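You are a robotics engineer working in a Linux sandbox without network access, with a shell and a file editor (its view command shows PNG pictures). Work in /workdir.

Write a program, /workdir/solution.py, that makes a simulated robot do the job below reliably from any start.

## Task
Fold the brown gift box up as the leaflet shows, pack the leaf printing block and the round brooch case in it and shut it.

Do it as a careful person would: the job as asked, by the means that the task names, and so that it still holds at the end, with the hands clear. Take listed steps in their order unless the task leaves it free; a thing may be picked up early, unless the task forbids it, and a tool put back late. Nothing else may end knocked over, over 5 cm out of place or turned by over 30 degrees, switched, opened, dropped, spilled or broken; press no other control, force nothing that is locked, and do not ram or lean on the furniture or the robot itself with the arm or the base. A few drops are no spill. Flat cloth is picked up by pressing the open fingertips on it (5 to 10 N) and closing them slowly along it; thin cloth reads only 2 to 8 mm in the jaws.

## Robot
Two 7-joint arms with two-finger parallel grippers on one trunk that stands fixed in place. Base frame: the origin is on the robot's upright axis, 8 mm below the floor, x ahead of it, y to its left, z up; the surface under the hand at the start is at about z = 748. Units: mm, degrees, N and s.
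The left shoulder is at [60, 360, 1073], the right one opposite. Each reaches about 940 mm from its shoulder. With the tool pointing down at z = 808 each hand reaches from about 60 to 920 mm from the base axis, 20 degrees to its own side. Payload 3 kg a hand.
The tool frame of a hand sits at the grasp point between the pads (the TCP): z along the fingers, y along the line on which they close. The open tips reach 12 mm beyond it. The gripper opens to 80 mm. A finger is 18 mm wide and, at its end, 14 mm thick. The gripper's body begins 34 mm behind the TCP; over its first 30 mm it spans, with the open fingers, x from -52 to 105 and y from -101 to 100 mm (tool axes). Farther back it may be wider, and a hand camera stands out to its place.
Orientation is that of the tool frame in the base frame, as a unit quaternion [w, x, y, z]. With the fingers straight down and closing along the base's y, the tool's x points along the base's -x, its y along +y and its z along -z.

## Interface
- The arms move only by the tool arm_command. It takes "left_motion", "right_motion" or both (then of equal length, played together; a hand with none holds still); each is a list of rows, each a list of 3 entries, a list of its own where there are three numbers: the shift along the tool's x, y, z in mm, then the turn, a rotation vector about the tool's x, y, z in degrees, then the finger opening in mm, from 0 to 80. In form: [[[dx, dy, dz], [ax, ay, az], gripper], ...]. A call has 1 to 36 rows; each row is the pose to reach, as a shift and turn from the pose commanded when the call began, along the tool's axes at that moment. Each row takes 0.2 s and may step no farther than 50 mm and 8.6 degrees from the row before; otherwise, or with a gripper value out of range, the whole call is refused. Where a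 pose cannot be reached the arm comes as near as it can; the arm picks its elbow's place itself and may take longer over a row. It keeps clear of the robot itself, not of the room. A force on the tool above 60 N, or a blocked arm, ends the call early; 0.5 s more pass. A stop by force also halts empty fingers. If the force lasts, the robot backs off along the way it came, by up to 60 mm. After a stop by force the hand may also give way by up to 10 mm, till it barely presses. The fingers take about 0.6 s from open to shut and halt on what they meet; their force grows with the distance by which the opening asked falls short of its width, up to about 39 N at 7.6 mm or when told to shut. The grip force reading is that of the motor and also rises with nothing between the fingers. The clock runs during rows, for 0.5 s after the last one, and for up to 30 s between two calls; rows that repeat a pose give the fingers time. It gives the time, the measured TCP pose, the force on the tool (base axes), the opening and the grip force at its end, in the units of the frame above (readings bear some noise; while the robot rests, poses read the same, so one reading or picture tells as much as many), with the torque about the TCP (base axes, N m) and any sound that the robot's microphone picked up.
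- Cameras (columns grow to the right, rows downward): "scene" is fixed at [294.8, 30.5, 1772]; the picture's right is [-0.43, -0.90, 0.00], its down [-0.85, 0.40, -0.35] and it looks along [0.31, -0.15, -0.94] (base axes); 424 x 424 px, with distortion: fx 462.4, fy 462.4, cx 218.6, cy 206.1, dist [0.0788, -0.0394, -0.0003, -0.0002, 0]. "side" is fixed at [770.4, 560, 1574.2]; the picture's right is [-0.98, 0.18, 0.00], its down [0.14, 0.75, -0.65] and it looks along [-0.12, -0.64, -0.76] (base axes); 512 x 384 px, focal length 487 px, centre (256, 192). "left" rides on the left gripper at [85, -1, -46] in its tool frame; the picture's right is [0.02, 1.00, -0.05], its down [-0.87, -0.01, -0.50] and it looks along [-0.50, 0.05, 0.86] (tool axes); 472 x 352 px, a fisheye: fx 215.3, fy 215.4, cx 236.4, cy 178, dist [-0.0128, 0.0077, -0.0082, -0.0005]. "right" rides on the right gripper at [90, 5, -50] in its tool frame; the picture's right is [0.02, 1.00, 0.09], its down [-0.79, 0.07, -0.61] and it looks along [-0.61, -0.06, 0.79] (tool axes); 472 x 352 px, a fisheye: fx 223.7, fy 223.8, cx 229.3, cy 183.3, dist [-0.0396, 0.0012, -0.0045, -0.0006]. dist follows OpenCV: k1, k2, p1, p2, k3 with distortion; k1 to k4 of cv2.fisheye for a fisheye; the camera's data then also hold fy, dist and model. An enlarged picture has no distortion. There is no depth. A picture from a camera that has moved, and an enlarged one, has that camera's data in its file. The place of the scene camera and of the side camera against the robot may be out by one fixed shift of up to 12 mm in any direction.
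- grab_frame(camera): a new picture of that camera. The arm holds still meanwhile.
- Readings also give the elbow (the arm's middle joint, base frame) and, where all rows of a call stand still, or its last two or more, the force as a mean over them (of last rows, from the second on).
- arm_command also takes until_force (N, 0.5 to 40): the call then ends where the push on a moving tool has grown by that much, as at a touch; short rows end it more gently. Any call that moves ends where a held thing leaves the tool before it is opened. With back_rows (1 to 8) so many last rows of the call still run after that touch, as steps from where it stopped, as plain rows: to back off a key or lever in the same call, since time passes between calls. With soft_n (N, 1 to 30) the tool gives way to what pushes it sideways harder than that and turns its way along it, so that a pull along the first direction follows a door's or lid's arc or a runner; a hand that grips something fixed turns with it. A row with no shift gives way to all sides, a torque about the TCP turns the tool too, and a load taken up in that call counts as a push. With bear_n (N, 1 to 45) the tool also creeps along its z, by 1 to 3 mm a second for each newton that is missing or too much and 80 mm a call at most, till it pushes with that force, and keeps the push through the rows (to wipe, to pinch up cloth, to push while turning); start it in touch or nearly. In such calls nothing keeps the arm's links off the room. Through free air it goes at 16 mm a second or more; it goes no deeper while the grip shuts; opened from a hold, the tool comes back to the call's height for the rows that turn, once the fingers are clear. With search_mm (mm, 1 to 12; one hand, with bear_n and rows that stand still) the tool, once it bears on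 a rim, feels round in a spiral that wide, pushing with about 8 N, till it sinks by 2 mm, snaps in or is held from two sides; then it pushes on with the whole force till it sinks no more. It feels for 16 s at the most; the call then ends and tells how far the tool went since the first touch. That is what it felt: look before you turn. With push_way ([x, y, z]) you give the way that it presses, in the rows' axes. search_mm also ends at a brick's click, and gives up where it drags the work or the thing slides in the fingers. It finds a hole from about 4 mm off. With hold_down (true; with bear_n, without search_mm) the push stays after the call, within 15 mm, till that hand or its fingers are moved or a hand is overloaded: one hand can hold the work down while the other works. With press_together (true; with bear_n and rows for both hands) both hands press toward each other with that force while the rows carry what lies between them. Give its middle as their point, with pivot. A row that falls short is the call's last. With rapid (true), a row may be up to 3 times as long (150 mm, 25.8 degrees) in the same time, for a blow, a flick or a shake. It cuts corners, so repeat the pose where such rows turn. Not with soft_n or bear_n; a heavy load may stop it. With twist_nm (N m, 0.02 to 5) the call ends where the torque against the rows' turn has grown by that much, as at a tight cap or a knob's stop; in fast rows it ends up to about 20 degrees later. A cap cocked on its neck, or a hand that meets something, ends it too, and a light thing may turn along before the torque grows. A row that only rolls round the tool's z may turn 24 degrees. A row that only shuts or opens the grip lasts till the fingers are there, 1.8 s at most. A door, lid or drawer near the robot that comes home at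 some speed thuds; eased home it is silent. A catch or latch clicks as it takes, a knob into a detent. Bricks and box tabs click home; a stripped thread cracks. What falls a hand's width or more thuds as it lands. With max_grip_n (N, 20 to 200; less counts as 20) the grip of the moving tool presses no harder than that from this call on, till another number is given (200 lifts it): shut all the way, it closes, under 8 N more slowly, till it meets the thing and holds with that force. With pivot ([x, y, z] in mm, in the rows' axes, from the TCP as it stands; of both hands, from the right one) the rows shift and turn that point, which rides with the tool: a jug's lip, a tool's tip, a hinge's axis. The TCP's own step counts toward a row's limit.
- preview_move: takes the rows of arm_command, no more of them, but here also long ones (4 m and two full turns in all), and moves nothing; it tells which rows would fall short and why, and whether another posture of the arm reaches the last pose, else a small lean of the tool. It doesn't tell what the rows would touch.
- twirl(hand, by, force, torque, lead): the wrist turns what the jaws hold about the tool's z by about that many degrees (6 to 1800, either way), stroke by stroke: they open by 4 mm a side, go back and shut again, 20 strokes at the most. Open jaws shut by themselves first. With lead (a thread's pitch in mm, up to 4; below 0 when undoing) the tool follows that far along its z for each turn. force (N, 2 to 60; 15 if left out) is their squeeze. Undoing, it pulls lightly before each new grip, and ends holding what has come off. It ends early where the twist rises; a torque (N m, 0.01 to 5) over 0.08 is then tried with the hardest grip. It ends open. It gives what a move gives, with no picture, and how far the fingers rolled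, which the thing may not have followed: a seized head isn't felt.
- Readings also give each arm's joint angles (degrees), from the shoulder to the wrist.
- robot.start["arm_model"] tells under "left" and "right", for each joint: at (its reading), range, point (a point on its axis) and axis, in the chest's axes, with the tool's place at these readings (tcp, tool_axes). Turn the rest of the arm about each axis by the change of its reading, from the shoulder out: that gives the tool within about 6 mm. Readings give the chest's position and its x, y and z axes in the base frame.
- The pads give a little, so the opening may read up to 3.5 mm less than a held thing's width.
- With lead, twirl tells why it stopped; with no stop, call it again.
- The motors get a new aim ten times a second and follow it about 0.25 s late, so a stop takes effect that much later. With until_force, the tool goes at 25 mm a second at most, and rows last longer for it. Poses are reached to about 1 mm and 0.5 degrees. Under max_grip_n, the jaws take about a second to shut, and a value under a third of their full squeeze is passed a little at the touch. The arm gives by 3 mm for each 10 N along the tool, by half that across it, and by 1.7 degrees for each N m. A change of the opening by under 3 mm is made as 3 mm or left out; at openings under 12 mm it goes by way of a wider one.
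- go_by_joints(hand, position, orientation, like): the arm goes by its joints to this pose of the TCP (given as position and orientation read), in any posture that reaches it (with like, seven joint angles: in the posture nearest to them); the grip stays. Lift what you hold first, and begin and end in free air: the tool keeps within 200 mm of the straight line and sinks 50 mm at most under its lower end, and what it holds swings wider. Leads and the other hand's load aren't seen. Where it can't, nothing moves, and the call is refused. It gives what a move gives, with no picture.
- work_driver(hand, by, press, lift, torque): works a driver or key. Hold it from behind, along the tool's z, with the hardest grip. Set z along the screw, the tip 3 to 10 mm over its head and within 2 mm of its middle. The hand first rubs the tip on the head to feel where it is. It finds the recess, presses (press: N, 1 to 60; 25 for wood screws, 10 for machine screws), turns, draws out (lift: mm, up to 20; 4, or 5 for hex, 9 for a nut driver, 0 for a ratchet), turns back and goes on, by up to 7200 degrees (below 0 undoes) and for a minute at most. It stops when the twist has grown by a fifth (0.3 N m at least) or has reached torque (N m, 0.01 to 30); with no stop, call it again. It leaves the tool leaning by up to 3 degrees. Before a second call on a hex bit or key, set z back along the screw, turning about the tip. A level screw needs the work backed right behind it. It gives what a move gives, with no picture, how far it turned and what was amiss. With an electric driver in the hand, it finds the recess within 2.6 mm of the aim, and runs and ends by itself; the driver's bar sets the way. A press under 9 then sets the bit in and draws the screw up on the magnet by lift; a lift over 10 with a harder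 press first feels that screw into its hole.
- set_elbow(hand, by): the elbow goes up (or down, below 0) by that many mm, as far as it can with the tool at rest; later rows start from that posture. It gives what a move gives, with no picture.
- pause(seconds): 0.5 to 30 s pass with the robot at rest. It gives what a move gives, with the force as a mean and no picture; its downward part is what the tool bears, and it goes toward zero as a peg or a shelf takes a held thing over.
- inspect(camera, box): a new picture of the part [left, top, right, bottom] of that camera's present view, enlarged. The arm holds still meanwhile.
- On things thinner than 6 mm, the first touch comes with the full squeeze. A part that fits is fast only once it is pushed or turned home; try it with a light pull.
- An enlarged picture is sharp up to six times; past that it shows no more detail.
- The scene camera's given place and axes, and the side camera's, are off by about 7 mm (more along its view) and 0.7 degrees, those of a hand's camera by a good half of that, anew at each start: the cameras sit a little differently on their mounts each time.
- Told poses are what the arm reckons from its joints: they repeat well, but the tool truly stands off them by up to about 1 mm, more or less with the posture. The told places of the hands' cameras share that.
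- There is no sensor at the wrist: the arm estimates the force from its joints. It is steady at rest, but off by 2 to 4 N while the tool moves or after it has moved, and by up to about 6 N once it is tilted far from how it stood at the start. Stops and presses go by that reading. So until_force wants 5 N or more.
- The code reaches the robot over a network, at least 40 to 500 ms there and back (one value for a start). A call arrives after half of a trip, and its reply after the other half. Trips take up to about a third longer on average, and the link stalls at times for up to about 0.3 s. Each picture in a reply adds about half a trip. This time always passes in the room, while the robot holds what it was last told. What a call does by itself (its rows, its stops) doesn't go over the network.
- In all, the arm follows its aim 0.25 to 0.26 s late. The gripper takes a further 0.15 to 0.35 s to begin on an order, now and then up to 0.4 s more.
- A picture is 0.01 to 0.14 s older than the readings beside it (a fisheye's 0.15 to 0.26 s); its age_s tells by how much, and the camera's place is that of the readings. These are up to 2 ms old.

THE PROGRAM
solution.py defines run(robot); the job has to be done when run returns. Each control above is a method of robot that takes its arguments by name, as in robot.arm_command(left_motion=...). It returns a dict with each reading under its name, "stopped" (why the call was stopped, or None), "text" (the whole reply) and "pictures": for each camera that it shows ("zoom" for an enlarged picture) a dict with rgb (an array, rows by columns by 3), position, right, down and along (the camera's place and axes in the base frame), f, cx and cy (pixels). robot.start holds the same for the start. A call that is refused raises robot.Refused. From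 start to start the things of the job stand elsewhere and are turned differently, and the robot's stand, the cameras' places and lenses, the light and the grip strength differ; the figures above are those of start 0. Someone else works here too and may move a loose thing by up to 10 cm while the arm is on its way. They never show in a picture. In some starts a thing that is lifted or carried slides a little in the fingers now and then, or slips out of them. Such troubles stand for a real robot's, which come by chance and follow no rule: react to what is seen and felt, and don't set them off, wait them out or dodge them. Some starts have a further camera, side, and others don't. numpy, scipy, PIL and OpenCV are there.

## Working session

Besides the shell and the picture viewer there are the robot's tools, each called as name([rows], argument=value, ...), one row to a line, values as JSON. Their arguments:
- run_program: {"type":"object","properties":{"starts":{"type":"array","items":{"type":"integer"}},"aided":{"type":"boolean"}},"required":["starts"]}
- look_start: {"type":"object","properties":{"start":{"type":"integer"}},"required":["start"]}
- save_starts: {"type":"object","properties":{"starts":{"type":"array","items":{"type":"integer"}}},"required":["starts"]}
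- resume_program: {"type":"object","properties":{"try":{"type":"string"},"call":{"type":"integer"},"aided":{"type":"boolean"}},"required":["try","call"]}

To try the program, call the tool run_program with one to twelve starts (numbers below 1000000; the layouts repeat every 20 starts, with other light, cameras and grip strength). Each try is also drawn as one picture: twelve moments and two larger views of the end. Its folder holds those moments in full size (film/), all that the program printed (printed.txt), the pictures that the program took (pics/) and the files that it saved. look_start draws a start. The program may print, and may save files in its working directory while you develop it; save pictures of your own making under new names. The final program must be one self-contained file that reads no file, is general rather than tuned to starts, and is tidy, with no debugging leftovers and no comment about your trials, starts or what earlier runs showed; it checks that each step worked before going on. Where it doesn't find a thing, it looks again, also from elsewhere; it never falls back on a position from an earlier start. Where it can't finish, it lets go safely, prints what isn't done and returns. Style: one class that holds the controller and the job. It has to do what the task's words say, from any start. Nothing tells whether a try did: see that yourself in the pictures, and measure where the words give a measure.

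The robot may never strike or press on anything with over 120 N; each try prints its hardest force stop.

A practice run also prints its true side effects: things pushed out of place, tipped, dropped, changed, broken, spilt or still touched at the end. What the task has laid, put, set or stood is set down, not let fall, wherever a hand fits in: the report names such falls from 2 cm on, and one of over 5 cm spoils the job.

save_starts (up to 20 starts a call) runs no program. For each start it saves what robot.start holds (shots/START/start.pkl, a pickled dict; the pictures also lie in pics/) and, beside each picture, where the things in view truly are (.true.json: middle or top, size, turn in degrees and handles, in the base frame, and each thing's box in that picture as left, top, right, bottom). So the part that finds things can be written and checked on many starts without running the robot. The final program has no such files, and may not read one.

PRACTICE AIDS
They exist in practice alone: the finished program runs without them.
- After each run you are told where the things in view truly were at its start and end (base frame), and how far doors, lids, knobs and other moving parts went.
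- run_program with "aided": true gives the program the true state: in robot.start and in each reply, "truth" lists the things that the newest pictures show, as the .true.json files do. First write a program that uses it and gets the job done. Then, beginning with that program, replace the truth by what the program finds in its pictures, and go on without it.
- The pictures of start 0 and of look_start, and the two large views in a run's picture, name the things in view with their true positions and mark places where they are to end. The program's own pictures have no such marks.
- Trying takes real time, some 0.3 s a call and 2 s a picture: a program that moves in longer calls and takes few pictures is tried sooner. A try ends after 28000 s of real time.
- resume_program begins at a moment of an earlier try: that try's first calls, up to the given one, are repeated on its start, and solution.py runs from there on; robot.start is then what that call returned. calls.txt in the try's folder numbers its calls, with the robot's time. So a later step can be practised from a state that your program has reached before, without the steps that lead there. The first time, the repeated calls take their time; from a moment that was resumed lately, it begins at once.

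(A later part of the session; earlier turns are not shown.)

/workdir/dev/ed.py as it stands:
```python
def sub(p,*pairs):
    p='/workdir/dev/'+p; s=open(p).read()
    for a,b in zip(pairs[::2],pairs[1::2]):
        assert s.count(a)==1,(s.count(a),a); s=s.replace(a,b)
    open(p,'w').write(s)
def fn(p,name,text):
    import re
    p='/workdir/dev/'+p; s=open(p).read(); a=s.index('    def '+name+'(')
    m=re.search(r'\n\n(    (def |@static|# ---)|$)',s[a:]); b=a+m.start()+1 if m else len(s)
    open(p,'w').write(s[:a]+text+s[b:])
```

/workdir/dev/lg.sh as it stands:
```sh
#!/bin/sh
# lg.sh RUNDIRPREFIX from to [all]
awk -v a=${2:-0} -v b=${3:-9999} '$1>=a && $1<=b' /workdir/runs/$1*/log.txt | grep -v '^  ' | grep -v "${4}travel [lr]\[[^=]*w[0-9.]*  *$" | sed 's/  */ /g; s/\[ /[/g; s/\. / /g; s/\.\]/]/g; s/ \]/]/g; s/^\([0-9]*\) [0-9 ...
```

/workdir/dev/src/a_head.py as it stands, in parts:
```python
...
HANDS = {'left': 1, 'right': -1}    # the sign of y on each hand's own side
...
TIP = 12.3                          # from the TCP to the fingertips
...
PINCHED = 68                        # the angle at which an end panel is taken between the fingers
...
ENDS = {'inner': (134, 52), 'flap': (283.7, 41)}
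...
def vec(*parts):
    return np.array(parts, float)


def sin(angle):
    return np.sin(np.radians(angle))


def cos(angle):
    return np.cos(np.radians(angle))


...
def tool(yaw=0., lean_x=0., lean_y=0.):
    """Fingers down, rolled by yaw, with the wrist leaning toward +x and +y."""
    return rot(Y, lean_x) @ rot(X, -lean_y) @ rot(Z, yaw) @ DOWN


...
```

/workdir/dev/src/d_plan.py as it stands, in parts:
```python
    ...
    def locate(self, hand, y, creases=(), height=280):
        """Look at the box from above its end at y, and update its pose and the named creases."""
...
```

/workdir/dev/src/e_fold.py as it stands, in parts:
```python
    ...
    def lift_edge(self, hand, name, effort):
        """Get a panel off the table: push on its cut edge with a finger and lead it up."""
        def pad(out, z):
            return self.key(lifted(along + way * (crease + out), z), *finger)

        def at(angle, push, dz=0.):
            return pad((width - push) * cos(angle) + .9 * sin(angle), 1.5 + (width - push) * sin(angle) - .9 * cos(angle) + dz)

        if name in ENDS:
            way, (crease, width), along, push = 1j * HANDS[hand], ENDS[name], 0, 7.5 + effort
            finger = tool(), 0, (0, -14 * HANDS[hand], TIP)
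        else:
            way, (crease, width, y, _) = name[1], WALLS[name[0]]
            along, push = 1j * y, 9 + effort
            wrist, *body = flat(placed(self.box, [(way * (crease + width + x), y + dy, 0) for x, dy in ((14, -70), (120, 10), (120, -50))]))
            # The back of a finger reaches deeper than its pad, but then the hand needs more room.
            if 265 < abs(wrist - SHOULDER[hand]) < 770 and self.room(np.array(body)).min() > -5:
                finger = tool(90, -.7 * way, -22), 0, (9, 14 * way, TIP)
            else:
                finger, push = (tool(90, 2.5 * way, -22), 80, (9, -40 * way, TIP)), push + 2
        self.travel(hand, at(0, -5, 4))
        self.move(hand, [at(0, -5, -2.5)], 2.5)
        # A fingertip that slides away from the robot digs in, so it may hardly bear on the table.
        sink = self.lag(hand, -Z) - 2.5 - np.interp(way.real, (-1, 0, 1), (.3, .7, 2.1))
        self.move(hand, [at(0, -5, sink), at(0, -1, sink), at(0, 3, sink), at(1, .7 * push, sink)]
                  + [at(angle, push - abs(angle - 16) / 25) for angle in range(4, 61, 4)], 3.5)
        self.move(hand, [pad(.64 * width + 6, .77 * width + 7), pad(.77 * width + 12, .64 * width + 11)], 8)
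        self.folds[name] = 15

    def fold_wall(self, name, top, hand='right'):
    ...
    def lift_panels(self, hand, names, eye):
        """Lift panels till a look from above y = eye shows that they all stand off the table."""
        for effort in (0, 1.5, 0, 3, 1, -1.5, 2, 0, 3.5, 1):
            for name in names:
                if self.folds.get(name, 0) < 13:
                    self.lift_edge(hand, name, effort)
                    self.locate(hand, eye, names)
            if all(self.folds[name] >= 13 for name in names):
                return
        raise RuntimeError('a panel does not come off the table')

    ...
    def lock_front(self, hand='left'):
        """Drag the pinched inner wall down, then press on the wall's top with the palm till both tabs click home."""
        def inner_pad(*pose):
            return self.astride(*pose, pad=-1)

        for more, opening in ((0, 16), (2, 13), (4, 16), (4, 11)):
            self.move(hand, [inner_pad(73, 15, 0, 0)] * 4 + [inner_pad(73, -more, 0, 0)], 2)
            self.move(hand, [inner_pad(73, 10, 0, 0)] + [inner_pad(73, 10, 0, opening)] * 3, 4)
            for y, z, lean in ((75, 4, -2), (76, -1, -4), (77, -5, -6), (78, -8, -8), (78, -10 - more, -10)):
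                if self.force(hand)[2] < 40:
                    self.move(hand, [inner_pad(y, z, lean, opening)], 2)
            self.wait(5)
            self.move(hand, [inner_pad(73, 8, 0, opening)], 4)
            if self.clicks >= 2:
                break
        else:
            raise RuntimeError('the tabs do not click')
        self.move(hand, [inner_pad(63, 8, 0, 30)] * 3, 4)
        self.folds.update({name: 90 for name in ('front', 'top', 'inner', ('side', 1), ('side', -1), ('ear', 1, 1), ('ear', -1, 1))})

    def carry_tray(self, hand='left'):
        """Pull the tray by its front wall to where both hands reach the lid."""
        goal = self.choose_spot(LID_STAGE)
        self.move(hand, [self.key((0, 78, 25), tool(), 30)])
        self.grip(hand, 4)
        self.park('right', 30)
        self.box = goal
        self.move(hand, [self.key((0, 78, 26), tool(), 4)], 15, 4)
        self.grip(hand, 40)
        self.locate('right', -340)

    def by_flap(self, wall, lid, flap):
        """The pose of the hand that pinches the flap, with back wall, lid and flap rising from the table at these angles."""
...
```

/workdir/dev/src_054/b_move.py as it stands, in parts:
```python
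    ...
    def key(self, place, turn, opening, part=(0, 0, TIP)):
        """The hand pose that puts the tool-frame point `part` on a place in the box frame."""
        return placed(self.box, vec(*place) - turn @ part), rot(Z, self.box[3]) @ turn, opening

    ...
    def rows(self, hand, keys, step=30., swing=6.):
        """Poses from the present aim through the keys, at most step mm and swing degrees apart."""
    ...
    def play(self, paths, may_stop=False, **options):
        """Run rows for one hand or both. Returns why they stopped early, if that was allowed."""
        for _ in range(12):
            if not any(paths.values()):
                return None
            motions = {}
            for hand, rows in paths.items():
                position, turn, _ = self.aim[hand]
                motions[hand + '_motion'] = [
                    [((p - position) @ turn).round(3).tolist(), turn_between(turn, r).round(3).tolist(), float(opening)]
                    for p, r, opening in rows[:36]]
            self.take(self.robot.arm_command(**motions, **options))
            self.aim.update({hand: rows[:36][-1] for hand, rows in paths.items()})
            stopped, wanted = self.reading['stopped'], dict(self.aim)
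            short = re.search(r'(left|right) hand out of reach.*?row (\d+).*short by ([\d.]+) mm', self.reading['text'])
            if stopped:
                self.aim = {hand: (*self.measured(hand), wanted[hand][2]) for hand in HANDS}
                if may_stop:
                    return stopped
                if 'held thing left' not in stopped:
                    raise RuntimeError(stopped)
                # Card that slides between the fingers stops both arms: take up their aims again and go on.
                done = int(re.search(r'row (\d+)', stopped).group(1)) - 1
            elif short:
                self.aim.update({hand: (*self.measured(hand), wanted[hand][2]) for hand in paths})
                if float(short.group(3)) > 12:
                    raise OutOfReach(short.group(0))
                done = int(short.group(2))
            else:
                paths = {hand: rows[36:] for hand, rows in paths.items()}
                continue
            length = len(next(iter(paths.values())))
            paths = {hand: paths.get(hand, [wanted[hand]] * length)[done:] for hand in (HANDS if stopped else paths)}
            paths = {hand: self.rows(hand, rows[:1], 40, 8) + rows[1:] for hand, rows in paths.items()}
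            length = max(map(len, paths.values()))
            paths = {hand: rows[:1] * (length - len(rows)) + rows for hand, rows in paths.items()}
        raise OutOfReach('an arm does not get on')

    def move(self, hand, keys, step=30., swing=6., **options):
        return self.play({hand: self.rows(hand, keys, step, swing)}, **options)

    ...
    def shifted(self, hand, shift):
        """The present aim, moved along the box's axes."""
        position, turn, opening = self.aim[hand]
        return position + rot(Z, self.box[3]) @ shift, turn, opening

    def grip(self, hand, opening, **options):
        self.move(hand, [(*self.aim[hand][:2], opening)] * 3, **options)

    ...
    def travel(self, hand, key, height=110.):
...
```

```bash
cd /workdir; awk '$1>=110 && $1<=113' runs/056_start35/log.txt | cut -c1-260; sed -n '105,113p' runs/056_start35/calls.txt; grep -h 'passed its limit' runs/0[45]*/log.txt | cut -c1-170; grep -l 'passed its limit' runs/0[45]*/log.txt; ls runs/056_start35/ runs/056_start35/film
```

```text
111 242s   FIT lift_panels/locate [ 489. -133.    2.] 0.97 22 3 err[ 0.7 -1.5 -0.7 -0.1]
112 245s lift_panels/lift_edge/travel r[-131.4 -211.4    8.5] F[-0. -1.  2.] w0.0  
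113 247s lift_panels/lift_edge r[-132.7 -211.7    4. ] F[ 1. -1.  1.] w0.0 WEAK3 stopped in row 3 (right hand): the force on the tool passed its limit at 60 N (the readings are from after the stop); the commanded pose is now the me err[ 1.  -2.8 -0.7 -0.2]
113 247s Traceback (most recent call last):
105 229.1 s arm_command
106 230.4 s arm_command
107 235.5 s arm_command
108 237.2 s arm_command
109 240.5 s arm_command
110 241.7 s pause
111 241.9 s grab_frame
112 245.3 s arm_command
113 246.8 s arm_command
148 361s fold_sides/fold_ears/turn_ear l[43.5 54.3 30.7] F[ 1.  1. -0.] w5.6 WEAK2 stops so far: 1, the hardest at 61 N | stopped in row 15 (right hand): the force on the
RuntimeError: stopped in row 15 (right hand): the force on the tool passed its limit at 61 N (the readings are from after the stop); the commanded pose is now the measure
68 157s fold_sides/lift_walls/lift_wall/lift_edge r[-94.   -2.    4.9] F[1. 1. 0.] w80.1 WEAK3 stops so far: 1, the hardest at 60 N | stopped in row 4 (right hand): the f
RuntimeError: stopped in row 4 (right hand): the force on the tool passed its limit at 60 N (the readings are from after the stop); the commanded pose is now the measured
93 187s fold_sides/lift_walls/lift_wall/lift_edge r[-84.2  -2.7   5.6] F[-1.  1.  2.] w80.1 WEAK2 stops so far: 1, the hardest at 60 N | stopped in row 3 (right hand): th
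RuntimeError: stopped in row 3 (right hand): the force on the tool passed its limit at 60 N (the readings are from after the stop); the commanded pose is now the measured
RuntimeError: stopped in row 11 (left hand): the force on the tool passed its limit at 61 N (the readings are from after the stop); the commanded pose is now the measured
241 617s raise_back r[  -0.3 -295.6   22.1] F[ 2. -1.  0.] w2.7 WEAK4 stopped in row 25 (right hand): the force on the tool passed its limit at 60 N (the readings are fro
RuntimeError: stopped in row 25 (right hand): the force on the tool passed its limit at 60 N (the readings are from after the stop); the commanded pose is now the measure
161 455s lock_front l[ 4.5 71.3 35.6] F[2. 3. 5.] w9.6 WEAK5 stopped in row 12 (left hand): the force on the tool passed its limit at 64 N (the readings are from after th
RuntimeError: stopped in row 12 (left hand): the force on the tool passed its limit at 64 N (the readings are from after the stop); the commanded pose is now the measured
111 190s  r[-89.7  -3.    5.7] F[-0. -1.  0.] w79.9 WEAK1 stopped in row 10 (right hand): the force on the tool passed its limit at 60 N (the readings are from after the 
RuntimeError: stopped in row 10 (right hand): the force on the tool passed its limit at 60 N (the readings are from after the stop); the commanded pose is now the measure
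118 238s  r[-89.   -2.7   5.8] F[-0. -0.  0.] w80.1 WEAK3 stopped in row 8 (right hand): the force on the tool passed its limit at 60 N (the readings are from after the s
RuntimeError: stopped in row 8 (right hand): the force on the tool passed its limit at 60 N (the readings are from after the stop); the commanded pose is now the measured
113 247s lift_panels/lift_edge r[-132.7 -211.7    4. ] F[ 1. -1.  1.] w0.0 WEAK3 stopped in row 3 (right hand): the force on the tool passed its limit at 60 N (the readin
RuntimeError: stopped in row 3 (right hand): the force on the tool passed its limit at 60 N (the readings are from after the stop); the commanded pose is now the measured
runs/041_start26/log.txt
runs/047_start27/log.txt
runs/047_start31/log.txt
runs/047_start38/log.txt
runs/049_start27/log.txt
runs/049_start38/log.txt
runs/050_start24/log.txt
runs/050_start35/log.txt
runs/056_start35/log.txt
runs/056_start35/:
calls.txt
data.pkl
film
film.png
log.txt
pics
printed.txt
solution.py

runs/056_start35/film:
00_0s.png
01_19s.png
02_34s.png
03_50s.png
04_69s.png
05_93s.png
06_107s.png
07_130s.png
08_157s.png
09_192s.png
10_214s.png
11_247s.png
```

```bash
cd /workdir && grep 'held thing\|heard' runs/04[5-9]*/log.txt runs/054*/log.txt | grep -v click | sed 's/runs.//; s/.log.txt//; s/  */ /g' | cut -c1-150 | sed 's/stopped in//; s/the held.*//' ; C=130 dev/lg.sh 054_start26 191 215
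```

```text
046_start35:378 1006s pack_goods/pack_one/carry_to l[ 61.5 243. 46. ] F[1. 0. 1.] w0.0  row 10 (left hand): 
047_start38:165 451s lock_front l[ 1. 79.2 7. ] F[0. 1. 1.] w15.9 WEAK4  row 5 (left hand): 
047_start38:213 562s raise_back/pinch_end r[ 0.8 -294.7 21.4] F[ 1. 1. -1.] w3.3 WEAK2  row 12 (right hand): 
047_start38:214 564s raise_back/pinch_end r[ 0.8 -294.7 21.5] F[0. 0. 2.] w3.0 WEAK4  row 1 (right hand): 
047_start38:215 566s raise_back/pinch_end r[ 0.6 -294.6 21.3] F[-0. -0. 2.] w3.3 WEAK6  row 1 (right hand): 
047_start38:216 567s raise_back/pinch_end r[ 1.3 -294.7 21.4] F[-1. 0. 2.] w3.3 WEAK4  row 1 (right hand): 
047_start38:217 569s raise_back/pinch_end r[ 1.2 -294.6 21.4] F[ 0. -1. 0.] w3.3 WEAK6  row 1 (right hand): 
047_start38:218 570s raise_back/pinch_end r[ 1. -294.4 21.4] F[-0. 0. 1.] w3.3 WEAK6  row 1 (right hand): 
047_start38:219 572s raise_back/pinch_end r[ 1.1 -294.9 21.3] F[0. 1. 2.] w3.3 WEAK7  row 1 (right hand): 
047_start38:220 574s raise_back/pinch_end r[ 0.5 -293.8 21.6] F[-0. 1. 1.] w3.0 WEAK6  row 1 (right hand): 
047_start38:221 575s raise_back/pinch_end r[ 0.9 -294.7 21.2] F[-0. 2. 3.] w3.3 WEAK5  row 1 (right hand): 
049_start24:186 492s fold_front l[ 1.4 77.2 17.3] F[-3. 1. -1.] w12.7 WEAK2  row 4 (left hand): 
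049_start26:182 448s fold_front/pinch_end l[ -0.5 144.8 30.2] F[ 2. -2. 3.] w5.0 sw18 WEAK5  row 12 (left hand): 
049_start26:231 569s lock_front l[-0. 80.5 6.1] F[ 1. 1. -1.] w10.8 WEAK6  row 6 (left hand): 
049_start27:170 439s fold_front/pinch_end l[ 0.7 150.1 32. ] F[-0. -1. 3.] w3.6 sw20 WEAK1  row 12 (left hand): 
049_start27:171 440s fold_front/pinch_end l[ 0.4 148.9 32.5] F[-1. -2. 2.] w3.3 sw20 WEAK1  row 1 (left hand): 
049_start27:181 485s fold_front l[-0.7 73.1 16.8] F[-3. -3. 2.] w18.3 sw-15 WEAK3  row 5 (left hand): 
049_start27:230 590s raise_back/pinch_end r[ 0.3 -294.3 21.8] F[ 3. -0. -1.] w3.0 WEAK5  row 10 (right hand): 
054_start24:208 553s tuck_front l[ 1.8 69.6 16.7] F[-1. 0. -1.] w27.9 WEAK3  row 3 (left hand): 
054_start26:192 504s tuck_front l[ 0.6 68.1 21.8] F[0. 2. 1.] w32.9 WEAK5  row 11 (left hand): 
054_start27:186 506s tuck_front l[ 0.6 65.6 24. ] F[ 0. -2. -0.] w33.0 WEAK2  row 11 (left hand): 
054_start31:186 472s tuck_front l[ 2. 66.1 23.4] F[-1. 1. 0.] w33.6 WEAK6  row 11 (left hand): 
054_start35:222 621s tuck_front l[-0.4 68.7 12. ] F[ 1. -1. 0.] w27.3 WEAK4  row 5 (left hand): 
191 fold_front l[0.3 64 46] F[1 3 4] w41.8 Ls=87 Lfe=91 Rfe=91 fw=90 wt=52 iw=49
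191 STEP tuck_front() 
192 tuck_front l[0.6 68.1 21.8] F[0 2 1] w32.9 WEAK5 row 11 (left hand): HELD Ls=89 wt=87 iw=55
193 tuck_front l[0.6 68.3 21.8] F[2 2 4] w32.8 
194 tuck_front l[0.8 70 12.8] F[1 3 4] w29.5 Ls=90 Rs=90 wt=96 iw=56
195 tuck_front l[0.1 79.5 14] F[0 5 3] w9.2 Lfe=90 Rfe=90 wt=70 iw=110
196 wait l[0.1 79.5 14] F[0 5 3] w9.2 
196 STEP lock_front() err[-1.6 -0.2 -0.6 -0.1]
197 lock_front l[0.2 77.8 14] F[-5 13 25] w9.2 
198 lock_front l[-0.7 77.9 10.7] F[2 -3 -1] w16.9 fw=89 iw=104
199 lock_front l[-0.6 77.9 8.9] F[-1 -6 5] w17.3 
200 lock_front l[-0.5 78.1 8.2] F[-2 -5 12] w17.3 
201 lock_front l[-0.3 78.1 8.3] F[-3 -4 19] w17.3 fw=90 iw=106
202 lock_front l[-0.1 78.3 8.2] F[-3 -3 25] w17.5 
203 lock_front l[0.3 78.4 8.1] F[-2 0 26] w17.5 
204 wait l[0.3 78.8 8.2] F[-2 0 26] w17.1 iw=107
205 lock_front l[-0.4 78.7 8.2] F[2 -4 -1] w16.7 Ls=89 Rs=89 iw=106
206 lock_front l[-0.6 78.3 8.4] F[-8 12 21] w9.2 iw=110
207 lock_front l[0 79 10.3] F[1 1 -1] w13.3 
208 lock_front l[0.7 79.4 8.3] F[-1 -1 6] w13.7 iw=109
209 lock_front l[0.7 79.6 8.3] F[-5 0 14] w13.9 wt=69
210 lock_front l[1 79.5 8.4] F[-5 5 22] w13.9 iw=110
211 lock_front l[1.5 79.7 8.4] F[-5 4 26] w14 
212 lock_front l[1.9 79.7 8.4] F[-7 8 33] w13.7 
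213 wait l[2.2 79.5 6.1] F[-3 3 28] w13 heard: click, click wt=91 iw=88
214 lock_front l[-0.3 79.3 8.5] F[1 0 -2] w13.3 fw=89
215 lock_front l[-0.1 77.8 7.8] F[1 2 -1] w30.2 
215 STEP carry_tray() 
```

```bash
cd /workdir/dev && python3 - <<'E'
exec(open('ed.py').read())
sub('src/b_move.py','''        for _ in range(12):
            if not any(paths.values()):''','''        jolts = 0
        for _ in range(12):
            if not any(paths.values()):''',
'''                if 'held thing left' not in stopped:
                    raise RuntimeError(stopped)
                # Card that slides between the fingers stops both arms: take up their aims again and go on.
                done = int(re.search(r'row (\\d+)', stopped).group(1)) - 1
''','''                jolts += 'held thing left' not in stopped
                if jolts > 2:
                    raise RuntimeError(stopped)
                # A jolt, or card that slides between the fingers, stops both arms: take up their aims again and go on.
                row = re.search(r'row (\\d+)', stopped)
                done = int(row.group(1)) - 1 if row else min(36, *map(len, paths.values())) - 1
''',
"self.rows(hand, rows[:1], 40, 8) + rows[1:]","self.rows(hand, rows[:1], 7, 8) + rows[1:]")
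sub('src/e_fold.py',"((0, 16), (2, 13), (4, 16), (4, 11))","((0, 13.5), (3, 12), (5, 16), (6, 11), (6, 13))",
"if self.folds.get(name, 0) < 13:","if self.folds.get(name, 0) < 15:","self.folds[name] >= 13 for","self.folds[name] >= 15 for",
"        self.folds[name] = 15\n","        self.folds[name] = 14\n")
fn('src/e_fold.py','pinch_end','''    def pinching(self, hand):
        return self.reading[hand + '_width'] > 1

    def pinch_end(self, hand, name):
        """Raise the last panel at the hand's end of the blank and take it between the fingers."""
        def way(angle):
            return vec(0, end * cos(angle), sin(angle))

        def under(angle, along, opening, shift=(0, 0, 0)):
            place = vec(0, end * crease, 1.5) + along * way(angle) + 1.5 * way(angle - 90) + shift
            return self.key(place, tool(0, 0, end * angle * (90 / PINCHED - 1)), opening, (0, end * opening / 2, TIP))

        end, (crease, width) = HANDS[hand], ENDS[name]
        self.locate(hand, end * (crease + 115))
        for _ in range(3):
            self.lift_panels(hand, [name], end * (crease + 115))
            self.travel(hand, under(22, width, width + 8, (0, end * 9, -7)))
            self.move(hand, [under(angle, width, width + 8, -2 * end * Y - 10 * way(90 - angle / 3))
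                             for angle in np.linspace(22, PINCHED, 12)])
            self.move(hand, [under(PINCHED, width - 19, 30, 13.5 * way(PINCHED - 90))], 4)
            self.grip(hand, 0)
            if self.pinching(hand):
                return
            self.locate(hand, end * (crease + 115), [name])
        raise RuntimeError('the end of the blank does not come between the fingers')
''')
sub('src/e_fold.py','''        self.grip(hand, 40)
        self.move(hand, [self.shifted(hand, (0, 25, 45))])
        self.folds.update(back=40, lid=24, flap=60)
''','''        if not self.pinching(hand):
            raise RuntimeError('the flap has slipped out of the fingers')
        self.grip(hand, 40)
        self.move(hand, [self.shifted(hand, (0, 25, 45))])
        self.folds.update(back=40, lid=24, flap=60)
''')
E
./mk.sh
```

```text
(no output)
```

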